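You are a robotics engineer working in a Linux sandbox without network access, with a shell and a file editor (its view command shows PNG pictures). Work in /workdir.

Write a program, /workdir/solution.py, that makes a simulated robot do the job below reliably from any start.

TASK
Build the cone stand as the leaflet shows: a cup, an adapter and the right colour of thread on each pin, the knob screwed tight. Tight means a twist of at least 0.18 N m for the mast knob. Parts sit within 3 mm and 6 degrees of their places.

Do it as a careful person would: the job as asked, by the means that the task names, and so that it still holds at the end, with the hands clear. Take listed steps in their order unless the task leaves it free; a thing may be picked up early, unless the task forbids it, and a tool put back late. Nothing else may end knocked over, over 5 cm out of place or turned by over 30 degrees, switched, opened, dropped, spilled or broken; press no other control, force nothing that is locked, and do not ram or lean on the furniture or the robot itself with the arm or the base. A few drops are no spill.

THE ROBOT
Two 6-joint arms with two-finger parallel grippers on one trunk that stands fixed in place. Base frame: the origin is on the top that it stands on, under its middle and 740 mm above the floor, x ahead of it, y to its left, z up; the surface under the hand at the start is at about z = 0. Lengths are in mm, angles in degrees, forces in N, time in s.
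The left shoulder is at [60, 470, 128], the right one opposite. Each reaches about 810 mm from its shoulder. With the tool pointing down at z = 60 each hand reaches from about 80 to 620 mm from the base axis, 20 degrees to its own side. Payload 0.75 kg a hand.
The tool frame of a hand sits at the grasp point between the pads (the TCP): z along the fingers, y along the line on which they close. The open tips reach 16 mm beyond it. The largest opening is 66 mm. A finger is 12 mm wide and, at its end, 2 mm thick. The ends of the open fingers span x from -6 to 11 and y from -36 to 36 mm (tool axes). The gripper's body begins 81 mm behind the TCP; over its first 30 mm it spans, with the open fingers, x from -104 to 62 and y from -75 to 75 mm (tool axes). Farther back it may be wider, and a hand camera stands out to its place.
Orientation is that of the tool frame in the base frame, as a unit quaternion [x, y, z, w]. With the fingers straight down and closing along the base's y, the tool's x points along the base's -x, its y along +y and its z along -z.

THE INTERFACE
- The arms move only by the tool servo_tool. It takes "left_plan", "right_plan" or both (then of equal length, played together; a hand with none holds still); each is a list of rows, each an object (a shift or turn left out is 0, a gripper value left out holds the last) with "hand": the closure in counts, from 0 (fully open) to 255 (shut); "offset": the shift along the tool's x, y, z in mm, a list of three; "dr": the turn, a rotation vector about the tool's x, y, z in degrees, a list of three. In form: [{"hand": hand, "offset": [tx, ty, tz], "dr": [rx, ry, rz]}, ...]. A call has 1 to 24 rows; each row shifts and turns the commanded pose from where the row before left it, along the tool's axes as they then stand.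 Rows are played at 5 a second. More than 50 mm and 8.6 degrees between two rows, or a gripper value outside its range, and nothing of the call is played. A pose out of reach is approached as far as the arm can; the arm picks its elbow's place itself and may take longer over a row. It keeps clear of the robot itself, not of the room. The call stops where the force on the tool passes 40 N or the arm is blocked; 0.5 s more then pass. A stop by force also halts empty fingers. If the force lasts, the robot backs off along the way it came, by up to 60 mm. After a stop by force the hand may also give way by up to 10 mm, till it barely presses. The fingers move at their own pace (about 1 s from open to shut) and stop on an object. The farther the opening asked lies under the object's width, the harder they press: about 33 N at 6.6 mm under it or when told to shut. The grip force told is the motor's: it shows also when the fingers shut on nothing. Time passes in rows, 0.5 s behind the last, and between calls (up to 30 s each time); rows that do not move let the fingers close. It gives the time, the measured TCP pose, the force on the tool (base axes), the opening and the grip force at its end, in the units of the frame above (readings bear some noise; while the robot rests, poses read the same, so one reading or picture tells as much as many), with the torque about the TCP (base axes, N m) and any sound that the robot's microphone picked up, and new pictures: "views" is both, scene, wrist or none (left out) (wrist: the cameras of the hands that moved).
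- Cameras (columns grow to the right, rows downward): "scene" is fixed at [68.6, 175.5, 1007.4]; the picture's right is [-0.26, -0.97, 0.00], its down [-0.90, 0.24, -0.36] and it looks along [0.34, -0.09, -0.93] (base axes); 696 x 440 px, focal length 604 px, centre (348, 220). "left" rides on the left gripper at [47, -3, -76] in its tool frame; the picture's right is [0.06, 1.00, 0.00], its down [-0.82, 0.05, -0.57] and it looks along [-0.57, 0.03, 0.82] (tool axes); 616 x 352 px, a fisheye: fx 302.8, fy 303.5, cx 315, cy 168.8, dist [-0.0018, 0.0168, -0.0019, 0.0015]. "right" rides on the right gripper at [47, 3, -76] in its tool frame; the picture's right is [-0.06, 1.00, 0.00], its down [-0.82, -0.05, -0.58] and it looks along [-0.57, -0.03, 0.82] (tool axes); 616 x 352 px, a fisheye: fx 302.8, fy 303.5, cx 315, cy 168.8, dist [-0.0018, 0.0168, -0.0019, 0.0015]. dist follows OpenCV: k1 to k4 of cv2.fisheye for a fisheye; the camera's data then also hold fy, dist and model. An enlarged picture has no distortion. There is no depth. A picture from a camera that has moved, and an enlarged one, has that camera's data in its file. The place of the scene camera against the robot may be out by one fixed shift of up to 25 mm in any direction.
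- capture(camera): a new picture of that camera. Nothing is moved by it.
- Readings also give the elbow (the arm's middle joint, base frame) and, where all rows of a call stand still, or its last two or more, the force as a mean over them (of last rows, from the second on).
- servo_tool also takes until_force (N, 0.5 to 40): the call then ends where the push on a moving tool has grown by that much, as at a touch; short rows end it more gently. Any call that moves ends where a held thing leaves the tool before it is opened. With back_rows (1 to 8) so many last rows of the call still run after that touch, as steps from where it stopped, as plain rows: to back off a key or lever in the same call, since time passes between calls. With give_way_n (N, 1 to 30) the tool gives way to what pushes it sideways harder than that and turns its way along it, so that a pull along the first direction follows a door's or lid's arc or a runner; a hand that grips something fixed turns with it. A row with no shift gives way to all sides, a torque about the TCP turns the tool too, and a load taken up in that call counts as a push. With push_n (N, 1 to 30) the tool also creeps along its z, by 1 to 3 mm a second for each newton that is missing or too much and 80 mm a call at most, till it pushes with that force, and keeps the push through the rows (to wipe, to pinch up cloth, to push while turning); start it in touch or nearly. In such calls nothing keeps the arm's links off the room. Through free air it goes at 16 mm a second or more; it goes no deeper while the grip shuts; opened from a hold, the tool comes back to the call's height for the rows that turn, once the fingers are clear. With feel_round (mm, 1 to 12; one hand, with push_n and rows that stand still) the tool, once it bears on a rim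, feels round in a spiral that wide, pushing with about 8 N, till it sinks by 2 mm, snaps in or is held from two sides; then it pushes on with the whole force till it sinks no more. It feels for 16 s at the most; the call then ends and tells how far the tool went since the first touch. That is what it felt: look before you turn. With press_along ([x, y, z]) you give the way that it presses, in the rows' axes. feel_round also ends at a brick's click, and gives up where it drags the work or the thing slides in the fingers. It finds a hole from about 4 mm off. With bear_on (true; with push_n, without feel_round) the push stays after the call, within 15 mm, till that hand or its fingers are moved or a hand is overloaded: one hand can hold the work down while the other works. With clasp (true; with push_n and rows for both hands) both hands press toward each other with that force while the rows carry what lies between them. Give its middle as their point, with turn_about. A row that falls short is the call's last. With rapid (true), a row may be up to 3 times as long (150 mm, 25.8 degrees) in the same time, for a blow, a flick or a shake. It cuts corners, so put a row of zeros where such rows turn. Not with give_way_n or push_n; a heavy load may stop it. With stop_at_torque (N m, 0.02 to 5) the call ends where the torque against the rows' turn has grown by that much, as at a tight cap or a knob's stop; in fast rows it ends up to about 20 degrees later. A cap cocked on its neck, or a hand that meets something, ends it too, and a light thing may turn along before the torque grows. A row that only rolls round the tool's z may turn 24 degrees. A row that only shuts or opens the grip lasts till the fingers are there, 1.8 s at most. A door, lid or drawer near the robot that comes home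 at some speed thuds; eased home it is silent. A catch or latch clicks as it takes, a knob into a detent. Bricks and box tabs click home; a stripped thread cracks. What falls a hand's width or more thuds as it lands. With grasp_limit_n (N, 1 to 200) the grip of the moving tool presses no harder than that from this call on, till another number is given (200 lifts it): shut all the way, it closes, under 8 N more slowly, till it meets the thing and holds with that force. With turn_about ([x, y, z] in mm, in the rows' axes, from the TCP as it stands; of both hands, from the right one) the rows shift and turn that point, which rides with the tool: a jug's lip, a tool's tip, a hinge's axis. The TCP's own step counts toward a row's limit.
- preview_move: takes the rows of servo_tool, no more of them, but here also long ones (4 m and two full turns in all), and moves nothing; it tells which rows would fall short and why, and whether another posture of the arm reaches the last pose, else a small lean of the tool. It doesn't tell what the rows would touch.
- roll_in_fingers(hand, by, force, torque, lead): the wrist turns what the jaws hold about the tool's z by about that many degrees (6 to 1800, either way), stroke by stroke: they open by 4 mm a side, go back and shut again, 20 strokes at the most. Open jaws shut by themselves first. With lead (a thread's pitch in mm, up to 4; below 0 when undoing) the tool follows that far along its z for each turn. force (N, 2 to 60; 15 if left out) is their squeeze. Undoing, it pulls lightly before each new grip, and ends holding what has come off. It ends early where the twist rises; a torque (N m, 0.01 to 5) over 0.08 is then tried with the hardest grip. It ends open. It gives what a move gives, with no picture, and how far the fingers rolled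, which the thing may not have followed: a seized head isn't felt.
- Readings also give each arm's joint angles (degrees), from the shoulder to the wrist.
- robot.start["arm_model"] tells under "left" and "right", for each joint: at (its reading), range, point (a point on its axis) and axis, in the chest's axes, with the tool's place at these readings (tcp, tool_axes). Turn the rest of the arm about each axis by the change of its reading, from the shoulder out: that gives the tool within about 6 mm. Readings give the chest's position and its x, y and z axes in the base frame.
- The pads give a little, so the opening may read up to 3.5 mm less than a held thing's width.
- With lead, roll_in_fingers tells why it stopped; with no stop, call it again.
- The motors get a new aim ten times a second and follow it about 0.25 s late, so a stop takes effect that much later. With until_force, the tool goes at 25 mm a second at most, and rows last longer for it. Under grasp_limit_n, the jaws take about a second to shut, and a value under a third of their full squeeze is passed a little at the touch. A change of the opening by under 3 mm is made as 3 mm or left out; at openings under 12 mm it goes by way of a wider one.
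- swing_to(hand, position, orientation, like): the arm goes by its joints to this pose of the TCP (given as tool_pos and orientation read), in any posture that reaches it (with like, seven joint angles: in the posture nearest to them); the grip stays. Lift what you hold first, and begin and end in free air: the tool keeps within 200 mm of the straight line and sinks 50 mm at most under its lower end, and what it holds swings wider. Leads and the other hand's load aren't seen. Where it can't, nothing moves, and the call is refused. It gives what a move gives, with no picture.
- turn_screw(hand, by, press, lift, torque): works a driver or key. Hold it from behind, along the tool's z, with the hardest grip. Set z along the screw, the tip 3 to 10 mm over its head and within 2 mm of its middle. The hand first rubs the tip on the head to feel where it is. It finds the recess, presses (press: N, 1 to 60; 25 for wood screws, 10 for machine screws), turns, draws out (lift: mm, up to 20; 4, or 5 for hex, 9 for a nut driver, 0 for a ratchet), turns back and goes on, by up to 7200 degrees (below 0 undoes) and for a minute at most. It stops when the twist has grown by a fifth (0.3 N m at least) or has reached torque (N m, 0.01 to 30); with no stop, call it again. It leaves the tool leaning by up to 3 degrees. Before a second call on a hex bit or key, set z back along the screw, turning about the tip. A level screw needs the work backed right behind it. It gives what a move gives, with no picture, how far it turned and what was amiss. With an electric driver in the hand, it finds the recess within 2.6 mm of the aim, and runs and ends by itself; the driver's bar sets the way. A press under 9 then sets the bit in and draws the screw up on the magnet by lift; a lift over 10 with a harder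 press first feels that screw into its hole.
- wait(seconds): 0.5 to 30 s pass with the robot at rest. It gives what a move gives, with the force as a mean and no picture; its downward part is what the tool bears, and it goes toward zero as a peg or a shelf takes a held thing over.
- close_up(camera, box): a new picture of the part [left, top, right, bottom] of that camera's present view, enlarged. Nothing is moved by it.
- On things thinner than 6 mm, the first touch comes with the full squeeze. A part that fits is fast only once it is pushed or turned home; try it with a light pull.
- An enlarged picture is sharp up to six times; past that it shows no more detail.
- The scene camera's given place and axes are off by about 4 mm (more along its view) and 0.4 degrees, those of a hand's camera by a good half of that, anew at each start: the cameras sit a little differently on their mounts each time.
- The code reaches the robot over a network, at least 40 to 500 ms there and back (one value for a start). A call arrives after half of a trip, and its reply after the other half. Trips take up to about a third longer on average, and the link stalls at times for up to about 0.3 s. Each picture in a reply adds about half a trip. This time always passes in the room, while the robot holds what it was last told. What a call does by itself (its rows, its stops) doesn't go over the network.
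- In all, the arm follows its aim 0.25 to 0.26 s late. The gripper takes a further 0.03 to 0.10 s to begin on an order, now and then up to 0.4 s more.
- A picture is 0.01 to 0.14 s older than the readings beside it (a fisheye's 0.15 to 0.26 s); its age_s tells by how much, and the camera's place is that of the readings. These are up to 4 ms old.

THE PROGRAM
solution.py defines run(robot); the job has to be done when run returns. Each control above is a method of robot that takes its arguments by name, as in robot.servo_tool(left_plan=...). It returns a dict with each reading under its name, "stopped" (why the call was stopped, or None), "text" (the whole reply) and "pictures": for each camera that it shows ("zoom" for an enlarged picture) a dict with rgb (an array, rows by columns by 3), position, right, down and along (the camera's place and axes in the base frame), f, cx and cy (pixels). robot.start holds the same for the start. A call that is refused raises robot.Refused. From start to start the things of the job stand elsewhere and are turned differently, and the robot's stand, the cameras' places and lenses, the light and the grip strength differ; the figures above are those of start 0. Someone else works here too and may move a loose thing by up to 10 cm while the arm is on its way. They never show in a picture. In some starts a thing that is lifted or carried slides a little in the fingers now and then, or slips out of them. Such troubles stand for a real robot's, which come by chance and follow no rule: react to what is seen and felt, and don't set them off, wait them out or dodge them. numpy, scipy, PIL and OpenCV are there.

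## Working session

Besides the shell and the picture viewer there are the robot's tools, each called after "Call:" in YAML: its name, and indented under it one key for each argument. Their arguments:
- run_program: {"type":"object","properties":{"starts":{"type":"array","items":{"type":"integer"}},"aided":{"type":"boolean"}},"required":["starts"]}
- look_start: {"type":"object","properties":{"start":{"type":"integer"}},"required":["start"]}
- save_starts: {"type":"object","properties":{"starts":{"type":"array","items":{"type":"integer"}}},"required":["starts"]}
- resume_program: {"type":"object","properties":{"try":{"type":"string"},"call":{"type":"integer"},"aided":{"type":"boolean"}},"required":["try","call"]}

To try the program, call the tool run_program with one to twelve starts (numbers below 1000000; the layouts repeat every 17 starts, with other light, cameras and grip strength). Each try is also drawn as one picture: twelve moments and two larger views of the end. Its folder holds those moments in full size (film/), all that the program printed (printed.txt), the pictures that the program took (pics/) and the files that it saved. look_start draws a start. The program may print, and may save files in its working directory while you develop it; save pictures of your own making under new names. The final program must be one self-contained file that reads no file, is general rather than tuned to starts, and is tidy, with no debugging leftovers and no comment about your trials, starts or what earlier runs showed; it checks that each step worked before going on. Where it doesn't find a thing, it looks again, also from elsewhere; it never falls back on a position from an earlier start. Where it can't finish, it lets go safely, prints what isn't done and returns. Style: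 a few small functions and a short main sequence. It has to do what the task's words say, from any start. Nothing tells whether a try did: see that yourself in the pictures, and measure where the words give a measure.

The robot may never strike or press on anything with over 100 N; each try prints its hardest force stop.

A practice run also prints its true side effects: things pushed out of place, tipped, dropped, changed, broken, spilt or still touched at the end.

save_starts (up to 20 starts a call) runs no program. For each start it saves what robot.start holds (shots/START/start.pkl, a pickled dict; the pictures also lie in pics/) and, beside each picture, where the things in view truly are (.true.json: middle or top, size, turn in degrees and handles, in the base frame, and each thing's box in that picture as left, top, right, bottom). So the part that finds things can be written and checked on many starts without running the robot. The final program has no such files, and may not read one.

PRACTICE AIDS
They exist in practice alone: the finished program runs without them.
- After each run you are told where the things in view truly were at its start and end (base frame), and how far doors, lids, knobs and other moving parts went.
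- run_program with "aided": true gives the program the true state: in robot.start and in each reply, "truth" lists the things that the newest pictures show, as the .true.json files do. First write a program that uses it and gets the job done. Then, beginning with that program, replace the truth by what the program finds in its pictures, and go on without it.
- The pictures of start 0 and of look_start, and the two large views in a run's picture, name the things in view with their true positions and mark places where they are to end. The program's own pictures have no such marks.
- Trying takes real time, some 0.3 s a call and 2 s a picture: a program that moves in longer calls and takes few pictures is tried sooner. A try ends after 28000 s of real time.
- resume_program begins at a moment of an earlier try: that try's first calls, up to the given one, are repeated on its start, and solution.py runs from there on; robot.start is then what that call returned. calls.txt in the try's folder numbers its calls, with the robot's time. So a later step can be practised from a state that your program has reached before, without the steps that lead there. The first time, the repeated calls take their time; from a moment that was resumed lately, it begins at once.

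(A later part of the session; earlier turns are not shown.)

```bash
cd /workdir; ls; ls src dev runs; wc -l src/*.py; cat dev/build.sh; cat src/a_geom.py src/b_arm.py
```

```text
__pycache__
dev
pics
runs
shots
solution.py
src
start0
dev:
__pycache__
build.sh
d_parts_dims.py
geo.py
gt.py
gt004.pkl
kin.py
mont.py
off.py
rec.py
sol.py
t1.py
t10.py
t11.py
t12.py
t2.py
t3.py
t4.py
t5.py
t6.py
t7.py
t8.py
t9.py
tab.py
x1.py
x2.py
x3.py

runs:
002_start10
003_start0
004_start0
005_start0
006_start13
006_start8
007_start0
008_start0
009_start0
009_start12
009_start14

src:
a_geom.py
b_arm.py
c_shapes.py
d_parts.py
e_vision.py
f_cell.py
z_dev.py
   68 src/a_geom.py
  201 src/b_arm.py
   97 src/c_shapes.py
   96 src/d_parts.py
  147 src/e_vision.py
  141 src/f_cell.py
    8 src/z_dev.py
  758 total
#!/bin/bash
# build.sh [test file]: solution.py = sources + optional dev main
cd /workdir; cat src/*.py > dev/sol.py
if [ -n "$1" ]; then (cat dev/sol.py; echo "import sys; sys.path.insert(0,'/workdir/dev'); from rec import Rec; np.set_printoptions(precision=2,suppress=True,linewidth=170)"; cat $1) > solution.py; else cp dev/sol.py solution.py; fi
python3 -m py_compile solution.py
"""Builds the cone stand: cups, adapters, thread cones, mast, guide bar and knob, in the leaflet's order.

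Lengths are in mm, poses are 4x4 matrices in the base frame, angles are in degrees unless they are joint angles.
"""
import functools
import itertools

import cv2
import numpy as np
from scipy.spatial import ConvexHull
from scipy.spatial.transform import Rotation

X, Y, Z = np.eye(3)
inv = np.linalg.inv
norm = np.linalg.norm


class Trouble(Exception):
    """A step did not work out."""


# ---------------------------------------------------------------- poses

def pose(at=(0, 0, 0), axes=np.eye(3)):
    result = np.eye(4)
    result[:3, :3], result[:3, 3] = axes, at
    return result


def shift(*offset):
    return pose(np.ravel(offset))


def turn(axis, degrees):
    return pose(axes=cv2.Rodrigues(np.asarray(axis, float) * np.radians(degrees))[0])


def apply(frame, points):
    return np.asarray(points, float) @ frame[:3, :3].T + frame[:3, 3]


def nudged(frame, step):
    """The frame shifted by step[:3] and turned about its own origin by the rotation vector step[3:]."""
    return pose(frame[:3, 3] + step[:3], turn(step[3:], 1)[:3, :3] @ frame[:3, :3])


def gap(start, end):
    """The step that nudges start to end."""
    rotation = Rotation.from_matrix(end[:3, :3] @ start[:3, :3].T)
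    return np.r_[end[:3, 3] - start[:3, 3], rotation.as_rotvec(degrees=True)]


def unit(vectors):
    return vectors / (norm(vectors, axis=-1, keepdims=True) + 1e-12)


def heading(vector):
    return np.degrees(np.arctan2(vector[1], vector[0]))


def angle_about(axis, start, end):
    return np.arctan2(np.linalg.det([axis, start, end]), start @ end - (start @ axis) * (end @ axis))


def hand_down(yaw, tilt=0.0):
    """Fingers down and the camera looking toward yaw; tilt swings the fingers that way too."""
    return turn(Z, yaw) @ turn(Y, 180 - tilt)


# ---------------------------------------------------------------- arms

class Chain:
    """Kinematics of one arm, in the terms of its own readings."""
    JOINTS = [0, 1, 3, 4, 5, 6]

    def __init__(self, start, side):
        model = start['arm_model'][side]
        chest = pose(start['chest position'], np.transpose(start['chest axes']))
        self.at = np.radians(model['at'])[self.JOINTS]
        self.low, self.high = np.radians(model['range'])[self.JOINTS].T
        self.points = apply(chest, model['point'])[self.JOINTS]
        self.axes = unit(np.array(model['axis'])[self.JOINTS] @ chest[:3, :3].T)
        self.tool = chest @ pose(model['tcp'], Rotation.from_matrix(np.transpose(model['tool_axes'])).as_matrix())

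    def forward(self, q):
        """The tool's pose, and the joints' places and axes."""
        frame, points, axes = np.eye(4), [], []
        for point, axis, angle in zip(self.points, self.axes, q - self.at):
            points.append(apply(frame, point))
            axes.append(frame[:3, :3] @ axis)
            rotation = cv2.Rodrigues(axis * angle)[0]
            frame = frame @ pose(point - rotation @ point, rotation)
        return frame @ self.tool, np.array(points), np.array(axes)

    def inverse(self, goal):
        """Joint angles with the elbow up and the wrist bent down, or None out of reach."""
        a, shoulder = self.axes, self.points[1]
        upper, fore = self.points[2] - shoulder, self.points[4] - self.points[2]
        motion = goal @ inv(self.tool)
        wrist = apply(motion, self.points[4]) - shoulder
        cosine = (wrist @ wrist - upper @ upper - fore @ fore) / (2 * norm(upper) * norm(fore))
        if abs(cosine) > 1:
            return None
        d, bend = np.zeros(6), angle_about(a[2], upper, fore)
        spin = lambda j: cv2.Rodrigues(a[j] * d[j])[0]
        d[0] = angle_about(a[0], upper + fore, wrist)
        d[2] = np.sign(bend) * np.arccos(cosine) - bend
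        d[1] = angle_about(a[1], upper + spin(2) @ fore, spin(0).T @ wrist)
        rest = (spin(0) @ spin(1) @ spin(2)).T @ motion[:3, :3]
        bend = angle_about(a[4], a[3], a[5])
        d[4] = np.sign(bend) * np.arccos(np.clip(a[3] @ rest @ a[5], -1, 1)) - bend
        d[3] = angle_about(a[3], spin(4) @ a[5], rest @ a[5])
        d[5] = angle_about(a[5], a[4], (spin(3) @ spin(4)).T @ rest @ a[4])
        return (self.at + d + np.pi) % (2 * np.pi) - np.pi

    def load(self, q):
        """The weight's torque on each joint, roughly, in N m."""
        tool, points, axes = self.forward(q)
        knots = np.array([points[1], points[2], points[4], tool[:3, 3]])
        weights = np.array([[1, 1, 1], [1, 1, 1], [0, 1, 1], [0, 0, 1], [0, 0, 1], [0, 0, 0]]) * [0.0128, 0.0128, 0.0088]
        levers = weights @ (knots[1:] + knots[:-1]) / 2 - weights.sum(1)[:, None] * points
        return (np.cross(Z, levers) * axes).sum(1)


class Arm:
    """Moves one arm to true poses, allowing for its calibration, its sag and its joints' friction."""

    def __init__(self, robot, side):
        self.robot, self.side, self.chain = robot, side, Chain(robot.start, side)
        self.errors = np.zeros(18)  # the stand's place, the joints' zeros, the camera's place
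        self.reply = robot.start
        self.nominal_mount = inv(self.read_pose()) @ camera_pose(robot.start['pictures'][side])
        self.aim = None  # the commanded pose, while it is known
        self.load = self.held = None  # the thing in the fingers, and its pose in the tool frame
        # Each joint rests behind its aim by: a constant + a share of its load + friction against its last motion.
        self.lag = np.array([[0, 0, .27], [0, -.125, .62], [0, -.135, .55], [0, -.3, .2], [0, -.3, .2], [0, 0, .35]])
        self.lag_cov = np.array([np.diag([.01, share ** 2, .01]) for share in (0, .03, .03, .3, .3, 0)])

    def read_pose(self):
        reply, side = self.reply, self.side
        return pose(reply[side + '_tool_pos'], Rotation.from_quat(reply[side + '_orientation']).as_matrix())

    @property
    def q(self):
        return self.chain.inverse(self.read_pose())

    @property
    def width(self):
        return self.reply[self.side + '_grip_width']

    @property
    def stand(self):
        foot = shift(self.chain.points[1])
        return nudged(foot, self.errors[:6]) @ inv(foot)

    @property
    def mount(self):
        return nudged(self.nominal_mount, self.errors[12:])

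    def tool(self, q=None):
        """Where the tool truly is at these readings."""
        return self.stand @ self.chain.forward((self.q if q is None else q) + np.radians(self.errors[6:12]))[0]

    def joints(self, goal):
        """The readings at which the tool truly is at the goal, or None if that is beyond a comfortable reach."""
        q = self.chain.inverse(inv(self.stand) @ goal)
        if q is None:
            return None
        q -= np.radians(self.errors[6:12])
        low = np.maximum(self.chain.low + 0.06, np.radians([-180, -180, 19, -180, 12, -180]))
        return q if (q > low).all() and (q < self.chain.high - 0.06).all() else None

    def call(self, control, **arguments):
        self.reply = getattr(self.robot, control)(**arguments)
        if self.reply['stopped'] or control != 'servo_tool' and control != 'wait':
            self.aim = None
        return self.reply

    def servo(self, rows, **options):
        return self.call('servo_tool', **{self.side + '_plan': rows}, **options)

    def aim_for(self, q, ways):
        lag = (self.lag * np.c_[np.ones(6), self.chain.load(q), ways]).sum(1)
        return self.chain.forward(q + np.radians(lag))[0]

    def take_aim(self):
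        """Makes the commanded pose known, by commanding the one that holds the arm where it is."""
        aim = self.aim_for(self.q, np.zeros(6))
        self.call('swing_to', hand=self.side, position=aim[:3, 3].tolist(), like=self.reply[self.side + '_joint angles'],
                  orientation=Rotation.from_matrix(aim[:3, :3]).as_quat().tolist())
        self.aim = aim

    def play(self, aims):
        """Sends the aims as rows."""
        for first in range(0, len(aims), 24):
            rows = []
            for aim in aims[first:first + 24]:
                step, self.aim = gap(np.eye(4), inv(self.aim) @ aim), aim
                rows.append(dict(offset=step[:3].tolist(), dr=step[3:].tolist()))
            if self.servo(rows)['stopped']:
                raise Trouble('a move was stopped: ' + self.reply['stopped'])

    def follow(self, path, free=True):
        """Runs along joint positions, one a row, then eases off the friction so that the arm stays put."""
        if self.aim is None:
            self.take_aim()
        start, ways, aims = self.q, np.zeros(6), []
        last = start.copy()
        for q in path:
            moving = abs(q - last) > np.radians(0.03)
            ways[moving], last[moving] = np.sign(q - last)[moving], q[moving]
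            aims.append(self.aim_for(q, ways))
        self.play(aims + aims[-1:] * 2 + [self.aim_for(path[-1], np.zeros(6))])
        if free:
            self.learn_lag(path[-1], ways, abs(self.q - start) > np.radians(0.5))

    def learn_lag(self, wanted, ways, moved):
        missing = np.degrees(wanted - self.q)
        for j, terms in enumerate(np.c_[np.ones(6), self.chain.load(wanted), ways]):
            if moved[j] and abs(missing[j]) < 1:
                cov = self.lag_cov[j] + np.diag([4e-4, 0, 1e-4])
                gain = cov @ terms / (terms @ cov @ terms + 0.02)
                self.lag[j] += gain * missing[j]
                self.lag_cov[j] = cov - np.outer(gain, terms @ cov)

    def route(self, *stations):
        """Rows of joint positions along straight lines in the joints."""
        path = []
        for start, end in zip(stations, stations[1:]):
            fine = [self.chain.forward(q)[0] for q in np.linspace(start, end, 9)]
            rows = 8 * max(max(norm(step[:3]) / 36, norm(step[3:]) / 6.5) for step in map(gap, fine, fine[1:]))
            path += [start + (end - start) * share for share in ramp(rows)]
        return path

    def slide(self, *goals, pace=20, free=True):
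        """Goes through the goals along straight lines, by at most pace mm a row."""
        path = []
        for start, goal in zip((self.tool(), *goals), goals):
            step = gap(start, goal)
            path += [self.joints(nudged(start, step * share)) for share in ramp(max(norm(step[:3]) / pace, norm(step[3:]) / 4))]
        if any(q is None for q in path):
            raise Trouble('a pose is out of reach')
        self.follow(path, free)

    def settle(self, goal, within=0.5):
        """Goes to the goal again and again, till the tool rests that near to it sideways."""
        for _ in range(8):
            miss = gap(self.tool(), goal)
            if norm(miss[:2]) < within and abs(miss[2]) < 2 and norm(miss[3:]) < 0.5:
                break
            self.slide(goal, pace=10)

    def open(self, width):
        self.servo([dict(hand=int(255 * max(0, 1 - width / 66))), {}])

    def shut(self, force):
        self.servo([dict(hand=255), {}, {}], grasp_limit_n=force)


def ramp(rows):
    """Shares of a move, at most 1/rows apart, that start and end gently."""
    steps = np.r_[0.5, np.ones(max(0, int(np.ceil(rows - 1.3)))), 0.55, 0.25] if rows > 0.4 else np.ones(1)
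    return np.cumsum(steps) / steps.sum()


def camera_pose(picture):
    axes = np.transpose([picture['right'], picture['down'], picture['along']])
    return pose(picture['position'], Rotation.from_matrix(axes).as_matrix())
```

```bash
cd /workdir; cat src/c_shapes.py src/d_parts.py
```

```text
# ---------------------------------------------------------------- shapes

def block(xs, ys, zs):
    return np.array(list(itertools.product(xs, ys, zs)), float)


def lathe(*profile, x=0.0, sides=36):
    """The corners of a round piece, from pairs of radius and height."""
    angles = np.arange(sides) * 2 * np.pi / sides
    ring = np.c_[np.cos(angles), np.sin(angles)] * 2 / (1 + np.cos(np.pi / sides))
    return np.vstack([np.c_[ring * radius + (x, 0), np.full(sides, height)] for radius, height in profile])


def disc(radius, height, **options):
    return lathe((radius, height - 0.02), (radius, height), **options)


def patch(xs, ys, height):
    return block(xs, ys, (height - 0.02, height))


def edges(corners, tint, spacing, above=-1.0):
    """Rows along the edges of a convex piece: point, direction, both faces' normals and the tint it stands out in."""
    hull, rows = ConvexHull(corners), []
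    for face, neighbours in enumerate(hull.neighbors):
        for k, other in enumerate(neighbours):
            first, second = hull.equations[[face, other], :3]
            a, b = corners[np.delete(hull.simplices[face], k)]
            if other > face and first @ second < 0.9999 and norm(b - a) > 0.3 and min(a[2], b[2]) > above:
                count = int(np.ceil(norm(b - a) / spacing))
                rows += [[a + (b - a) * (i + 0.5) / count, unit(b - a), first, second, tint] for i in range(count)]
    return np.array(rows)


def skin(corners, spacing):
    """The corners of a convex piece, and points spread over its faces."""
    points = [corners]
    for triangle in corners[ConvexHull(corners).simplices]:
        n = int(np.ceil(norm(triangle - np.roll(triangle, 1, 0), axis=1).max() / spacing))
        points.append(np.array([(i, j, n - i - j) for i in range(n + 1) for j in range(n + 1 - i)]) @ triangle / n)
    points = np.vstack(points)
    return points[np.unique(np.round(points / spacing), axis=0, return_index=True)[1]]


class Shape:
    """Convex solids, which block the way and the sight, and outlines, which show in pictures."""

    def __init__(self, solids, outlines=()):
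        self.planes = [np.unique(ConvexHull(corners).equations.round(5), axis=0) for corners in solids]
        self.skin = np.vstack([skin(corners, max(7, np.ptp(corners, axis=0).max() / 30)) for corners in solids])
        self.bounds = self.skin.min(0), self.skin.max(0)
        self.middle, self.radius = np.mean(self.bounds, 0), norm(np.ptp(self.skin, axis=0)) / 2
        self.edges = np.vstack([edges(*outline) for outline in outlines]) if outlines else None


class Thing:
    """A shape at a place."""

    def __init__(self, shape, place):
        self.shape, self.pose = shape, place

    @property
    def middle(self):
        return apply(self.pose, self.shape.middle)

    def distance(self, points, most=25.0):
        """About how far the nearest of the points is from the thing."""
        local = apply(inv(self.pose), points)
        low, high = self.shape.bounds
        local = local[((local > low - most) & (local < high + most)).all(1)]
        return min((local @ planes[:, :3].T + planes[:, 3]).max(1).min(initial=most) for planes in self.shape.planes)

    def hides(self, points, eye, margin):
        """Which of the points the thing, grown by the margin, hides from the eye."""
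        points, eye = apply(inv(self.pose), points), apply(inv(self.pose), eye)
        near = norm(np.cross(unit(points - eye), self.shape.middle - eye), axis=1) < self.shape.radius + 3
        hidden = np.zeros(len(points), bool)
        for planes in self.shape.planes if near.any() else ():
            height = points[near] @ planes[:, :3].T + planes[:, 3] - margin
            sinking = (points[near] - eye) @ planes[:, :3].T + 1e-9
            enters = np.where(sinking > 0, height / sinking, 0).max(1, initial=0)
            leaves = np.where(sinking < 0, height / sinking, 1).min(1, initial=1)
            hidden[near] |= enters < leaves
        return hidden


@functools.cache
def fingers(width):
    """The fingers in the tool frame, at a whole number of millimetres of opening."""
    finger = np.vstack([block((-6, 6), (0, 2), [16]), block((-28, 28), (1.5, 25), (-48, -58)), block((-24, 24), (2, 27), [-82])])
    return Shape([(finger + Y * width / 2) * (1, side, 1) for side in (-1, 1)])


PALM = Shape([block((-26, 26), (-77, 77), (-81, -113)), block((30, 64), (-14, 14), (-79, -113)),
              np.vstack([block([-106], (-28, 28), (-83, -118)), block([-25], (-28, 28), (-102, -152))]),
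              block((-42, 42), (-44, 44), (-113, -230))])

# ---------------------------------------------------------------- the kit

# Tints: mixes of red, green and blue in which a piece is brighter than what lies round it. ANY is brighter or darker.
LIGHT, ANY, YELLOW, TEAL, ORANGE = np.array([[.33, .34, .33], [0, 0, 0], [.7, .3, -1], [-1, .6, .4], [.8, -.6, -.2]])
PINS = (-114, -52, 52, 114)  # pins 1 to 4 along the base's x; its numbered strip lies toward -y
MAT_TOP, PLATE_TOP, SOCKET_TOP, PIN_TOP, CUP_FLOOR, SHOULDER, STUD_TOP, BAR_TOP = 8, 13, 43, 68, 3, 169.5, 188, 9
UPRIGHT, ON_ITS_SIDE = np.eye(4), turn(Y, 90)


class Kind(Shape):
    """A part of the kit, with how it shows from above, how it can rest and how it is held."""

    def __init__(self, name, solids, outlines, tint, footprint, rests=(UPRIGHT,), yaws=(0,), **holding):
        super().__init__(solids, outlines)
        self.name, self.tint, self.footprint = name, np.array(tint), footprint
        self.rests = [turn(Z, yaw) @ rest for rest in rests for yaw in (yaws if rest is not UPRIGHT or not self.round else [0])]
        self.__dict__.update(holding)

    @property
    def round(self):
        return self.footprint[0] == self.footprint[1]

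    def resting(self, turned, place):
        """Its pose when it is turned like this and rests on the point."""
        middle = apply(turned, self.middle)
        return shift(place - np.r_[middle[:2], apply(turned, self.skin)[:, 2].min()]) @ turned

    def grasp(self, yaw, tilt):
        """The tool's pose on it, with the point at its grip height lying depth beyond the TCP."""
        return shift(Z * self.height) @ hand_down(yaw, tilt) @ shift(-Z * self.depth)


def base_kind():
    ball = lathe(*[(np.cos(a), np.sin(a)) for a in np.radians(np.arange(-80, 81, 20))], sides=12) * 4.4
    plate = (block((-145.6, 145.6), (-35.6, 35.6), (4.4, 8.6))[:, None] + ball).reshape(-1, 3)
    solids = [block((-147.5, 147.5), (-37.5, 37.5), (0, 12.6)), block((-12.5, 12.5), (-12.5, 12.5), (12, 42.6))]
    outlines = [(plate, -LIGHT, 7, 6), (patch((-140.1, 140.1), (-38, -28.9), PLATE_TOP), (.7, .3, 0), 4.5),
                (patch((-6.45, 6.45), (-6.45, 6.45), 42.7), -LIGHT, 2)]
    pins = [lathe((3, 12), (3, PIN_TOP), x=x, sides=8) for x in PINS]
    return Kind('base', solids + pins, outlines, -LIGHT, (300, 80), yaws=(0, 180))


def mat_kind():
    border = patch((-312, 312), (-152.1, 152.1), 7.8)
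    return Kind('mat', [block((-318, 318), (-158, 158), (0, MAT_TOP))], [(border, -YELLOW, 10)], (-.7, 0, 1), (630, 310))


def cup_kind():
    outlines = [(disc(25.5, 11.2, sides=60), LIGHT, 9), (disc(3.4, 3.2, sides=16), -LIGHT, 9)]
    wall = [apply(turn(Z, yaw), block((23, 25), (-7, 7), (0, 11))) for yaw in range(0, 360, 36)]
    return Kind('cup', wall + [lathe((25, 0), (25, CUP_FLOOR), sides=12)], outlines, LIGHT, (51, 51),
                height=6, depth=12, width=51, force=10, tilts=(0, 10, 18))


def adapter_kind():
    body = lathe((10.95, 0.3), (10.95, 12), (7.8, 35.7))
    return Kind('adapter', [body], [(body, ORANGE, 2.5), (disc(3.4, 36.2, sides=16), (-.8, -.2, 0), 9)], ORANGE, (22, 22),
                (UPRIGHT, ON_ITS_SIDE), range(0, 360, 45), height=10, depth=9, width=22, force=15, tilts=(0, 10, 20))


def cone_kind(colour, tint):
    thread = lathe((20, 7), (16.05, 59.3), (10.5, 63))
    solids = [thread, lathe((20.5, 0), (20.5, 4)), lathe((9.5, 60), (9.5, 67.4), sides=12)]
    return Kind(colour + ' cone', solids, [(thread, tint, 3.5), (disc(7.2, 67.6, sides=16), -LIGHT, 9)], tint, (40, 40),
                (UPRIGHT, turn(Y, 95)), range(0, 360, 45), height=40, depth=10, width=35, force=15, tilts=(0, 10, 20, 30))


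def mast_kind():
    pieces = [block((-5.8, 5.8), (-5.8, 5.8), (0, SHOULDER)), block((-3.8, 3.8), (-3.8, 3.8), (SHOULDER, 176.7)),
              lathe((2.8, 176.7), (2.8, 187.7), sides=12)]
    return Kind('mast', pieces, [(piece, ANY, spacing) for piece, spacing in zip(pieces, (3.5, 1.5, 1.5))], (-.5, 0, 1.5), (176, 12),
                (ON_ITS_SIDE,), (0, 180), height=52, depth=8, width=12, force=30, tilts=(60,))


def bar_kind():
    plank = np.vstack([block((-124.5, 124.5), (-10.9, 10.9), (0, 8.8)), block((-129, 129), (-7.5, 7.5), (0, 8.8))])
    outlines = [(plank, TEAL, 6), (patch((-4.55, 4.55), (-4.55, 4.55), 8.8), -LIGHT, 1.5)]
    return Kind('bar', [plank], outlines + [(disc(4.5, BAR_TOP, x=x, sides=16), -TEAL, 9) for x in PINS], TEAL, (258, 22),
                height=4.5, depth=8, width=22, force=30, tilts=(0, 10, 20))


def knob_kind():
    pieces = [lathe((13.05, 4.6), (13.05, 14.5), (11.6, 16), sides=48), lathe((8.8, 0), (8.8, 4.6), sides=24)]
    return Kind('knob', pieces, [(piece, -LIGHT, 2.5) for piece in pieces], -LIGHT, (26, 26),
                (UPRIGHT, ON_ITS_SIDE), range(0, 360, 45), height=10, depth=10, width=26, force=20, tilts=(0,))


BASE, MAT, CUP, ADAPTER, MAST, BAR, KNOB = (
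    make() for make in (base_kind, mat_kind, cup_kind, adapter_kind, mast_kind, bar_kind, knob_kind))
CONES = [cone_kind('red', (.9, -.9, 0)), cone_kind('yellow', (.3, .6, -.9)),
         cone_kind('green', (-.7, 1, -.3)), cone_kind('blue', (-.7, -.2, .9))]
# What to keep clear of: the leaflet and the bins, in the mat's frame, and the camera's post, in the base frame.
FURNITURE = Shape([np.vstack([block((-213, 213), (170, 330), [0]), block((-213, 213), (262, 285), [290])]),
                   block((-520, -334), (-210, 165), (0, 75))])
POST = Shape([lathe((60, 0), (45, 60), sides=8), lathe((35, 0), (35, 700), sides=8)])
```

```bash
cd /workdir; cat src/e_vision.py src/f_cell.py src/z_dev.py
```

```text
# ---------------------------------------------------------------- seeing

class View:
    """An undistorted picture from a hand's camera, taking in so many millimetres round a point."""

    def __init__(self, arm, point, radius):
        fisheye = arm.robot.start['pictures'][arm.side]
        rows, columns = fisheye['rgb'].shape[:2]
        ray = apply(inv(arm.tool() @ arm.mount), point)
        wanted = unit(ray[:2]) * fisheye['f'] * np.arctan2(norm(ray[:2]), ray[2]) + (fisheye['cx'], fisheye['cy'])
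        spot = np.clip(wanted, (150, 41), (columns - 150, rows - 41))
        half = np.clip(fisheye['f'] * np.arctan2(radius, norm(ray)) + abs(wanted - spot).max(), 55, 235)
        spot[0] = np.clip(spot[0], half + 1, columns - half - 1)
        box = np.r_[spot - (half, 40), spot + (half, 40)].astype(int).tolist()
        self.read(arm, arm.robot.close_up(camera=arm.side, box=box)['pictures']['zoom'])

    def read(self, arm, picture):
        self.arm, self.rgb, self.f, self.centre = arm, picture['rgb'], picture['f'], np.array([picture['cx'], picture['cy']])
        self.q, self.hand = arm.chain.inverse(camera_pose(picture) @ inv(arm.nominal_mount)), fingers(round(arm.width))

    @property
    def tool(self):
        return self.arm.tool(self.q)

    @property
    def camera(self):
        return self.tool @ self.arm.mount

    def pixels(self, rays):
        return rays[..., :2] / np.maximum(rays[..., 2:], 1e-3) * self.f + self.centre

    def shows(self, points, things=()):
        """Which points lie in the picture, in front of the fingers and the things."""
        camera = self.camera
        pixels = self.pixels(apply(inv(camera), points))
        shown = ((pixels > 3) & (pixels < np.array(self.rgb.shape[1::-1]) - 4)).all(1)
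        for thing, margin in [(Thing(self.hand, self.tool), 1)] + [(thing, -0.3) for thing in things]:
            shown[shown] = ~thing.hides(points[shown], camera[:3, 3], margin)
        return shown

    def colours(self, pixels):
        return cv2.remap(self.rgb, pixels.astype(np.float32), None, cv2.INTER_LINEAR, borderMode=cv2.BORDER_REPLICATE).astype(float)


class Trace:
    """The edges in a view that lie within reach (pixels) of a thing's outline."""

    def __init__(self, view, thing, things, reach):
        self.view, self.thing = view, thing
        frame, rows = self.frame(), thing.shape.edges
        facing = np.einsum('ni,nki->nk', inv(frame)[:3, 3] - rows[:, 0], rows[:, 2:4]) > 0
        rows = rows[facing[:, 0] != facing[:, 1]]
        rows = rows[view.shows(apply(thing.pose, rows[:, 0]), {thing, *things})]
        self.expected, self.points, self.normals, self.levels = len(rows), rows[:0, 0], np.zeros((0, 2)), np.zeros(0)
        if not len(rows):
            return
        rays = apply(frame, rows[:, 0])
        across = np.cross(rows[:, 1] @ frame[:3, :3].T, rays)
        across *= np.sign((across * ((rows[:, 2] + rows[:, 3]) @ frame[:3, :3].T)).sum(1))[:, None]
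        pixels, normals = view.pixels(rays), unit(across[:, :2])
        steps = np.arange(-reach - 2, reach + 2.1, 0.5)
        line = pixels[:, None] + steps[:, None] * normals[:, None]
        profile = np.mean([view.colours(line + normals[:, None, ::-1] * (side, -side)) for side in (-2, -1, 0, 1, 2)], 0)
        fall = (profile[:, :-6] + profile[:, 1:-5] + profile[:, 2:-4] - profile[:, 4:-2] - profile[:, 5:-1] - profile[:, 6:]) / 3
        fall = np.where(rows[:, 4].any(1)[:, None], (fall * rows[:, None, 4]).sum(-1), abs(fall @ LIGHT))
        before, peak, after, steps = fall[:, :-2], fall[:, 1:-1], fall[:, 2:], steps[4:-4]
        merit = np.where((peak >= before) & (peak > after), peak, 0) * np.exp(-(steps / reach) ** 2)
        best = np.arange(len(rows)), merit.argmax(1)
        offsets = steps[best[1]] + 0.25 * (before - after)[best] / np.minimum((before - 2 * peak + after)[best], -1e-6)
        found = (merit[best] > 0) & (peak[best] > 4.5)
        self.points, self.normals = rows[found, 0], normals[found]
        self.levels = ((pixels * normals).sum(1) + offsets)[found]

    def frame(self):
        return inv(self.view.camera) @ self.thing.pose

    def misses(self):
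        """How far each edge found lies off the outline, in pixels."""
        return (self.view.pixels(apply(self.frame(), self.points)) * self.normals).sum(1) - self.levels


def solve(sights, things, assign, spread, reaches, state=None):
    """Fits the unknowns that assign() sets, spread about zero, to the edges of (view, thing) pairs; gives the last traces."""
    state = np.zeros(len(spread)) if state is None else state
    for reach in reaches:
        assign(state)
        traces = [Trace(view, thing, things, reach) for view, thing in sights]
        misses, slopes = np.concatenate([trace.misses() for trace in traces]), []
        for step in np.eye(len(state)) * 0.01:
            assign(state + step)
            slopes.append((np.concatenate([trace.misses() for trace in traces]) - misses) / 0.01)
        slopes, step = np.transpose(slopes), np.zeros(len(state))
        for width in np.geomspace(reach, reach / 4, 5):
            weights = 1 / (reach ** 2 / 4) / (1 + ((misses + slopes @ step) / width) ** 2) ** 2
            step = -np.linalg.solve((slopes.T * weights) @ slopes + np.diag(spread ** -2.0),
                                    (slopes.T * weights) @ misses + state / spread ** 2)
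        state += step
    assign(state)
    return traces


def agreement(traces):
    """The share of the outline in sight that has an edge right on it."""
    hits = sum((abs(trace.misses()) < 0.8 + trace.view.f * 0.25 / norm(trace.frame()[:3, 3])).sum() for trace in traces)
    return hits / (sum(trace.expected for trace in traces) + 8)


def refine(thing, views, things, spread, reaches=(16, 10, 6, 4, 3), pivot=None):
    """Moves the thing to where the views show it; spread holds the doubt about its shifts and turns at the pivot."""
    pivot, start = shift(thing.middle) if pivot is None else pivot, thing.pose

    def assign(state):
        thing.pose = pivot @ nudged(np.eye(4), state) @ inv(pivot) @ start
    return agreement(solve([(view, thing) for view in views], things, assign, np.array(spread, float), reaches))


def chart(views, things, tint, height):
    """A grid of places over the table, the tint that the views show there at a height, and where they show it."""
    grid = np.dstack(np.meshgrid(np.arange(80, 700, 3.0), np.arange(-420, 580, 3.0), [height]))
    total, weight = 0, 0
    for view in views:
        rays = apply(inv(view.camera), grid)
        share = view.shows(grid.reshape(-1, 3), things).reshape(grid.shape[:2]) * (300 / norm(rays, axis=2)) ** 4
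        total, weight = total + share * (view.colours(view.pixels(rays)) @ tint), weight + share
    seen, tones = weight > 0, total / (weight + 1e-9)
    return grid[..., :2], np.where(seen, tones, np.median(tones[seen])), seen


def blobs(kind, views, things, height, count):
    """The likeliest places and yaws of patches with the kind's tint and footprint."""
    grid, tones, seen = chart(views, things, kind.tint, height)
    half, border = np.array(kind.footprint) / 2, np.clip(min(kind.footprint) / 2, 7, 20)
    yaws, scores = [0] if kind.round else range(0, 180, 3), []
    span = np.arange(-(n := int(norm(half + border) / 3)), n + 1) * 3
    for yaw in yaws:
        local = np.dstack(np.meshgrid(span, span)) @ turn(Z, yaw)[:2, :2]
        beyond = norm(local, axis=2) - half[0] if kind.round else (abs(local) - half).max(2)
        inside, ring = beyond < 0, (beyond >= 0) & (beyond < border)
        sides = [ring & (local @ way > 0) for way in ((0, 1), (0, -1), (1, 0), (-1, 0))[:4 if kind.round else 2]]
        scores.append(np.min([cv2.filter2D(tones, -1, inside / inside.sum() - side / side.sum()) for side in sides], 0))
    best, turns = np.max(scores, 0) * seen, np.argmax(scores, 0)
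    for _ in range(count):
        spot = np.unravel_index(best.argmax(), best.shape)
        if best[spot] > 4:
            yield grid[spot], yaws[turns[spot]]
        best[norm(grid - grid[spot], axis=2) < max(30, min(kind.footprint) * 0.8)] = 0

# ---------------------------------------------------------------- the table

ARM_DOUBT = np.r_[10, 10, 4, .5, .5, 1, [2.5] * 6, [2.5] * 3, [.3] * 3]
# Looks for each arm's calibration: the point from the base's middle, the hand's yaw and tilt, the camera's distance.
TOURS = dict(left=[(0, 170, -10, -15, 320), (0, 0, 0, -10, 300), (0, 80, -130, -10, 240), (0, 50, 20, 20, 260), (-40, 50, 150, -5, 260),
                   (-80, -90, -120, -5, 290), (0, -60, -90, 0, 210), (50, 190, 60, 0, 270)],
             right=[(0, -150, 20, 15, 280), (-90, -200, 110, 0, 300), (-70, -280, 170, -10, 280), (40, -260, 50, -5, 330),
                    (-40, -320, -40, 0, 300), (140, -300, 40, 10, 300)])
BACK_OFF = shift(-60 * Z)


class Table:
    """What is known of the things on the table, and the arms' ways among them."""

    def __init__(self, robot):
        self.left, self.right = Arm(robot, 'left'), Arm(robot, 'right')
        self.fixtures, self.loose, self.fitted = [Thing(POST, np.eye(4))], [], []
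        self.base = self.mat = None
        self.working = self.right

    @property
    def things(self):
        return self.fixtures + self.loose + self.fitted

    def floor(self, place):
        """The point of the mat or the table under a place."""
        on_mat = self.mat is None or self.mat.distance(np.r_[place[:2], 4][None]) < 0
        return np.r_[place[:2], MAT_TOP * on_mat]

    def crowding(self, tools, width, load=None, ignore=None, room=8):
        """Grows as the hand and its load come near to things at these poses; over 100 they touch."""
        small = fingers(round(width)).skin if load is None else np.vstack([fingers(round(width)).skin, load])
        cost = 0
        for points, spare, wanted in (small, 0, room), (PALM.skin, 4, 20):
            points = np.vstack([apply(tool, points) for tool in tools])
            gaps = np.array([points[:, 2].min()] + [thing.distance(points) for thing in self.things if thing is not ignore]) - spare
            cost += (10 * np.maximum(0, 1 - gaps / wanted) ** 2 + 100 * (gaps < 0.5)).sum()
        return cost

    def travel(self, arm, goal):
        """Swings an arm to the goal over whatever lies between, with the other arm out of the way."""
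        if arm is not self.working:
            self.park(self.working)
            self.working = arm
        start, end = arm.q, arm.joints(goal)
        if end is None:
            raise Trouble('a pose is out of reach')
        load = apply(arm.held, arm.load.shape.skin) if arm.load else None
        best = np.inf, None
        for lift in (0, 4, 8, 13, 19, 26):
            raised = [q - np.radians([0, lift, 0, 0, 0, 0]) for q in (start, end)]
            path = arm.route(start, *raised, end) if lift else arm.route(start, end)
            tools = [arm.tool(q) for q in path] + [arm.tool((q + after) / 2) for q, after in zip(path, path[1:])]
            cost = self.crowding(tools, arm.width, load, arm.load, room=20) + lift / 8
            if cost < best[0]:
                best = cost, path
            if best[0] < (lift + 4) / 8:
                break
        arm.follow(best[1])

    def park(self, arm):
        side = np.sign(arm.chain.points[1, 1])
        self.travel(arm, shift(240, 420 * side, 250) @ hand_down(-20 * side))

    def look(self, arm, point, yaw, tilt=0, distance=300):
        """A wide view of the point, from as near to that stance as the arm can go."""
        goal = hand_down(yaw, tilt)
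        goal[:3, 3] = point - apply(goal, arm.mount[:3, 3] + distance * np.array([-0.4, 0, 0.917]))
        homeward = shift(25 * unit((arm.chain.points[1] - goal[:3, 3]) * (1, 1, 0)))
        for _ in range(12):
            if arm.joints(goal) is not None and self.crowding([goal], 66, room=25) < 3:
                break
            goal = homeward @ goal
        self.travel(arm, goal)
        if arm.width < 60:
            arm.open(66)
        return View(arm, point, distance)

    def detect(self, kind, views, count=1, spread=(10, 10, 3, 5, 5, 10), needed=0.5):
        """Things of a kind that the views show, the clearest first."""
        found, height = [], dict(mat=MAT_TOP, base=20, mast=28, bar=26).get(kind.name, MAT_TOP + 2 + kind.middle[2] * 0.7)
        for place, yaw in blobs(kind, views, self.fixtures[:2], height, count + 2):
            point = self.floor(place) + Z * dict(mat=-MAT_TOP, mast=10, bar=10).get(kind.name, 0)
            near = [view for view in views if view.shows(np.r_[place, height][None], self.fixtures[:2])[0]]
            near = sorted(near, key=lambda view: norm(view.camera[:3, 3] - point))[:3]
            guesses = [Thing(kind, kind.resting(turn(Z, yaw) @ rest, point)) for rest in kind.rests]
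            scores = [refine(guess, near, self.things, spread, (20, 12, 7, 4, 3)) for guess in guesses]
            note('detect', kind=kind.name, place=place, scores=scores, middle=guesses[np.argmax(scores)].middle)
            found.append((max(scores), guesses[np.argmax(scores)]))
        clear = []
        for score, thing in sorted(found, key=lambda pair: -pair[0]):
            if score > needed and all(norm(thing.middle - other.middle) > 15 for other in clear + self.fitted if other.shape is kind):
                clear.append(thing)
        return clear[:count]

    def adjust(self, views, reaches):
        """Fits the errors of the views' arm to the base's and mat's edges; for the left arm, their places too."""
        arm, marks = views[0].arm, [mark for mark in (self.base, self.mat) if mark]
        starts, doubt = [mark.pose for mark in marks], 1 if arm is self.left else 1e-4

        def assign(state):
            arm.errors = state[:18]
            for mark, start, (x, y, yaw) in zip(marks, starts, state[18:].reshape(-1, 3)):
                mark.pose = nudged(start, np.array([x, y, 0, 0, 0, yaw]))
        spread = np.r_[ARM_DOUBT, np.tile([40, 40, 8], len(marks)) * doubt]
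        return agreement(solve(list(itertools.product(views, marks)), self.things, assign, spread, reaches,
                               np.r_[arm.errors, np.zeros(3 * len(marks))]))

    def sight_base(self, arm):
        """Finds the base with an arm that is not calibrated yet, and gives that view."""
        side = np.sign(arm.chain.points[1, 1])
        for x, y, yaw in (370, 110, 65), (370, 20, 75), (370, 200, 85), (300, 110, 45), (420, 110, 90):
            view = self.look(arm, np.array([x, y, MAT_TOP]), -yaw * side, 7 - 8 * side, 355 - 25 * side)
            known, self.fixtures = self.fixtures, self.fixtures[:1]
            bases = self.detect(BASE, [view], spread=(30, 30, 20, 5, 5, 10), needed=0.72)
            self.fixtures = known
            for base in bases:
                self.base = self.base or Thing(BASE, shift(self.floor(base.pose[:, 3])) @ turn(Z, heading(base.pose[:, 0])))
                arm.errors[:6] = gap(arm.stand @ shift(arm.chain.points[1]), self.base.pose @ inv(base.pose) @ shift(arm.chain.points[1]))
                return view
        raise Trouble('the base is not to be seen')

    def calibrate(self, arm):
        """Learns where the arm's tool truly is from a tour of looks at the base and the mat; gives the views."""
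        views = [self.sight_base(arm)]
        self.adjust(views, (8, 6, 4))
        for x, y, *stance in TOURS[arm.side]:
            views.append(self.look(arm, self.base.pose[:3, 3] + (x, y, 0), *stance))
            score = self.adjust(views, (24, 12, 6, 3))
            if self.mat is None and len(views) > 2:
                self.find_mat(views)
        note('calibrated', side=arm.side, score=score, errors=arm.errors, base=self.base.pose)
        if score < 0.55 or self.mat is None:
            raise Trouble(f'the {arm.side} arm could not be calibrated')
        return views

    def find_mat(self, views):
        for self.mat in self.detect(MAT, views, spread=(30, 30, .01, .01, .01, 5)):
            self.mat.pose = shift(*self.mat.pose[:2, 3], 0) @ turn(Z, heading(self.mat.pose[:, 0]) % 180 - 180)
            self.fixtures += [Thing(FURNITURE, self.mat.pose), self.mat, self.base]

def note(tag, **k):
    np.set_printoptions(precision=2, suppress=True, linewidth=200)
    f = lambda v: ('%.2f' % v if isinstance(v, float) else str(np.r_[v[:3, 3], gap(np.eye(4), v)[3:]]) if np.shape(v) == (4, 4) else str(np.array(v)) if isinstance(v, (list, tuple)) else str(v))
    print(getattr(DEV.get('rec'), 'n', ''), tag, ' '.join('%s=%s' % (a, f(b)) for a, b in k.items()), flush=True)
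    if DEV.get('rec'):
        DEV['rec'].note(tag, **k)
DEV = {}
```

```bash
cd /workdir; cat dev/rec.py dev/off.py dev/t12.py dev/x3.py dev/tab.py dev/mont.py
```

```text
import pickle,time,atexit
class Rec:
    """dev: records all calls and replies"""
    def __init__(s,robot):
        s._r=robot; s.start=robot.start; s.Refused=robot.Refused; s.f=open('rec.pkl','wb'); s.n=0; pickle.dump(('start',{},robot.start),s.f)
    def __getattr__(s,n):
        def f(**k):
            r=getattr(s._r,n)(**k); s.n+=1; s.last=r; pickle.dump((n,k,r),s.f); s.f.flush()
            if r.get('stopped'): print('   [%d %s stopped: %s]'%(s.n,n,r['stopped']))
            return r
        return f
    def note(s,tag,**k): pickle.dump(('note:'+tag,k,None),s.f); s.f.flush()
def read(path):
    L=[]
    with open(path,'rb') as f:
        while True:
            try: L.append(pickle.load(f))
            except EOFError: return L
"""dev: offline replay helpers"""
import sys,time,pickle; sys.path.insert(0,'/workdir/dev')
import sol; from sol import *; from rec import read; import tab
np.set_printoptions(precision=2,suppress=True,linewidth=170)
class FakeRobot:
    def __init__(s,start): s.start=start
def load(run):
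    L=read(f'/workdir/runs/{run}/rec.pkl'); rb=FakeRobot(L[0][2]); arms={s:Arm(rb,s) for s in('left','right')}; views=[]; tag=None; n=0
    for name,k,r in L[1:]:
        if name.startswith('note'):
            if name=='note:view': tag=k.get('name')
            continue
        n+=1
        if name=='close_up' and k['camera']!='scene':
            v=View.__new__(View); v.read(arms[k['camera']],r['pictures']['zoom']); v.tag=tag; v.n=n; v.side=k['camera']; views.append(v)
        elif 'left_tool_pos' in r:
            for a in arms.values(): a.reply=r
    return arms,views
def overlay(view,things,others=(),reach=3,sc=1,fingers=False,**o):
    im=cv2.resize(view.rgb[...,::-1],None,fx=sc,fy=sc,interpolation=cv2.INTER_CUBIC)
    dot=lambda p,c,r=14: cv2.circle(im,tuple(int(v) for v in ((p+.5)*sc-.5)*16),r,c,-1,cv2.LINE_AA,4)
    for t in things:
        fr=inv(view.camera)@t.pose; rows=t.shape.edges; f=np.einsum('ni,nki->nk',inv(fr)[:3,3]-rows[:,0],rows[:,2:4])>0; rows=rows[f[:,0]!=f[:,1]]
        rows=rows[view.shows(apply(t.pose,rows[:,0]),{t,*others},**o)]
        for p in view.pixels(apply(fr,rows[:,0])): dot(p,(0,0,255))
        tr=Trace(view,t,others,reach,**o)
        for p,m in zip(view.pixels(apply(fr,tr.points)),tr.misses()):
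            if abs(m)<1: dot(p,(0,255,0))
    if fingers:
        P=apply(inv(view.camera)@view.tool,view.hand.skin); P=P[P[:,2]>3]
        for p in view.pixels(P):
            if abs(p).max()<2000: dot(p,(255,0,255),10)
    cv2.putText(im,str(getattr(view,'n','')),(3,16),0,.6,(255,0,255),2)
    return im
def mont(ims,cols,path='/tmp/m.png',sc=1):
    ims=[cv2.resize(i,None,fx=sc,fy=sc,interpolation=cv2.INTER_AREA) for i in ims]; h=max(i.shape[0] for i in ims); w=max(i.shape[1] for i in ims)
    M=np.zeros((-(-len(ims)//cols)*h,cols*w,3),np.uint8)
    for k,i in enumerate(ims): M[k//cols*h:k//cols*h+i.shape[0],k%cols*w:k%cols*w+i.shape[1]]=i
    cv2.imwrite(path,M)
from off import *
run=sys.argv[1]; arms,V=load(run); arms['left'].errors,arms['right'].errors,bp,mp=pickle.load(open(f'/tmp/cal_{run}.pkl','rb'))
T=Table(arms['left'].robot); T.left,T.right=arms['left'],arms['right']; V=[v for v in V if v.tag=='cal']
print(T.detect(BASE,V[:1],spread=(30, 30, 20, 5, 5, 10)))
T.base=Thing(BASE,bp); T.find_mat(V[:3]); print(T.mat.pose)
for kind,n in [(c,1) for c in CONES]+[(ADAPTER,4),(BAR,1),(MAST,1),(CUP,4),(KNOB,1)]:
    t=time.time(); f=T.detect(kind,V,n); T.loose+=f
    print('FOUND',kind.name,len(f),time.time()-t)
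def run(robot):
    robot=DEV['rec']=Rec(robot); T=Table(robot)
    views=T.calibrate(T.left); views+=T.calibrate(T.right)
    import time
    for kind,n in [(c,1) for c in CONES]+[(ADAPTER,4),(BAR,1),(MAST,1),(CUP,4),(KNOB,1)]:
        t=time.time(); f=T.detect(kind,views,n); T.loose+=f
        for th in f: print('FOUND',kind.name,th.middle,th.pose[:3,2],time.time()-t)
import json,sys
def things(i):
    seen={}
    for c in ('scene','left','right'):
        for t in json.load(open(f'/workdir/shots/{i}/pics/000_{c}.true.json'))['things']: seen[(t['name'],tuple(t['centre']))]=t
    return list(seen.values())
if __name__=='__main__':
  print(things(0)[0]); print([ (t['name'],t.get('size')) for t in things(1)])
  for i in range(17):
    s=''
    for t in sorted(things(i),key=lambda t:t['name']):
        n=t['name'].split(); n={'spool':'cup','thread':'bar','square':'mast','mast':'knob'}.get(n[0],n[1][:4] if n[0]=='cone' else n[0][:3])
        s+=' %s(%d,%d,%d%s%s)'%(n,*t['centre'],' y%d'%t['yaw'] if n in('stan','bar','mast') or t.get('tilt',0)>3 else '',' t%d'%t['tilt'] if t.get('tilt',0)>3 else '')
    print(i,s)
import cv2,sys,numpy as np
out,cols=sys.argv[1],int(sys.argv[2]); fs=sys.argv[3:]
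sc=1.0
if fs[0].startswith('s='): sc=float(fs[0][2:]); fs=fs[1:]
ims=[cv2.imread(f) for f in fs]
ims=[cv2.resize(i,None,fx=sc,fy=sc,interpolation=cv2.INTER_AREA if sc<1 else cv2.INTER_CUBIC) for i in ims]
h=max(i.shape[0] for i in ims); w=max(i.shape[1] for i in ims)
rows=(len(ims)+cols-1)//cols
M=np.zeros((rows*h,cols*w,3),np.uint8)
for k,(i,f) in enumerate(zip(ims,fs)):
    cv2.putText(i,f.split('/')[-1][:-4],(3,14),0,0.5,(255,0,255),1)
    M[k//cols*h:k//cols*h+i.shape[0],k%cols*w:k%cols*w+i.shape[1]]=i
cv2.imwrite(out,M)
```

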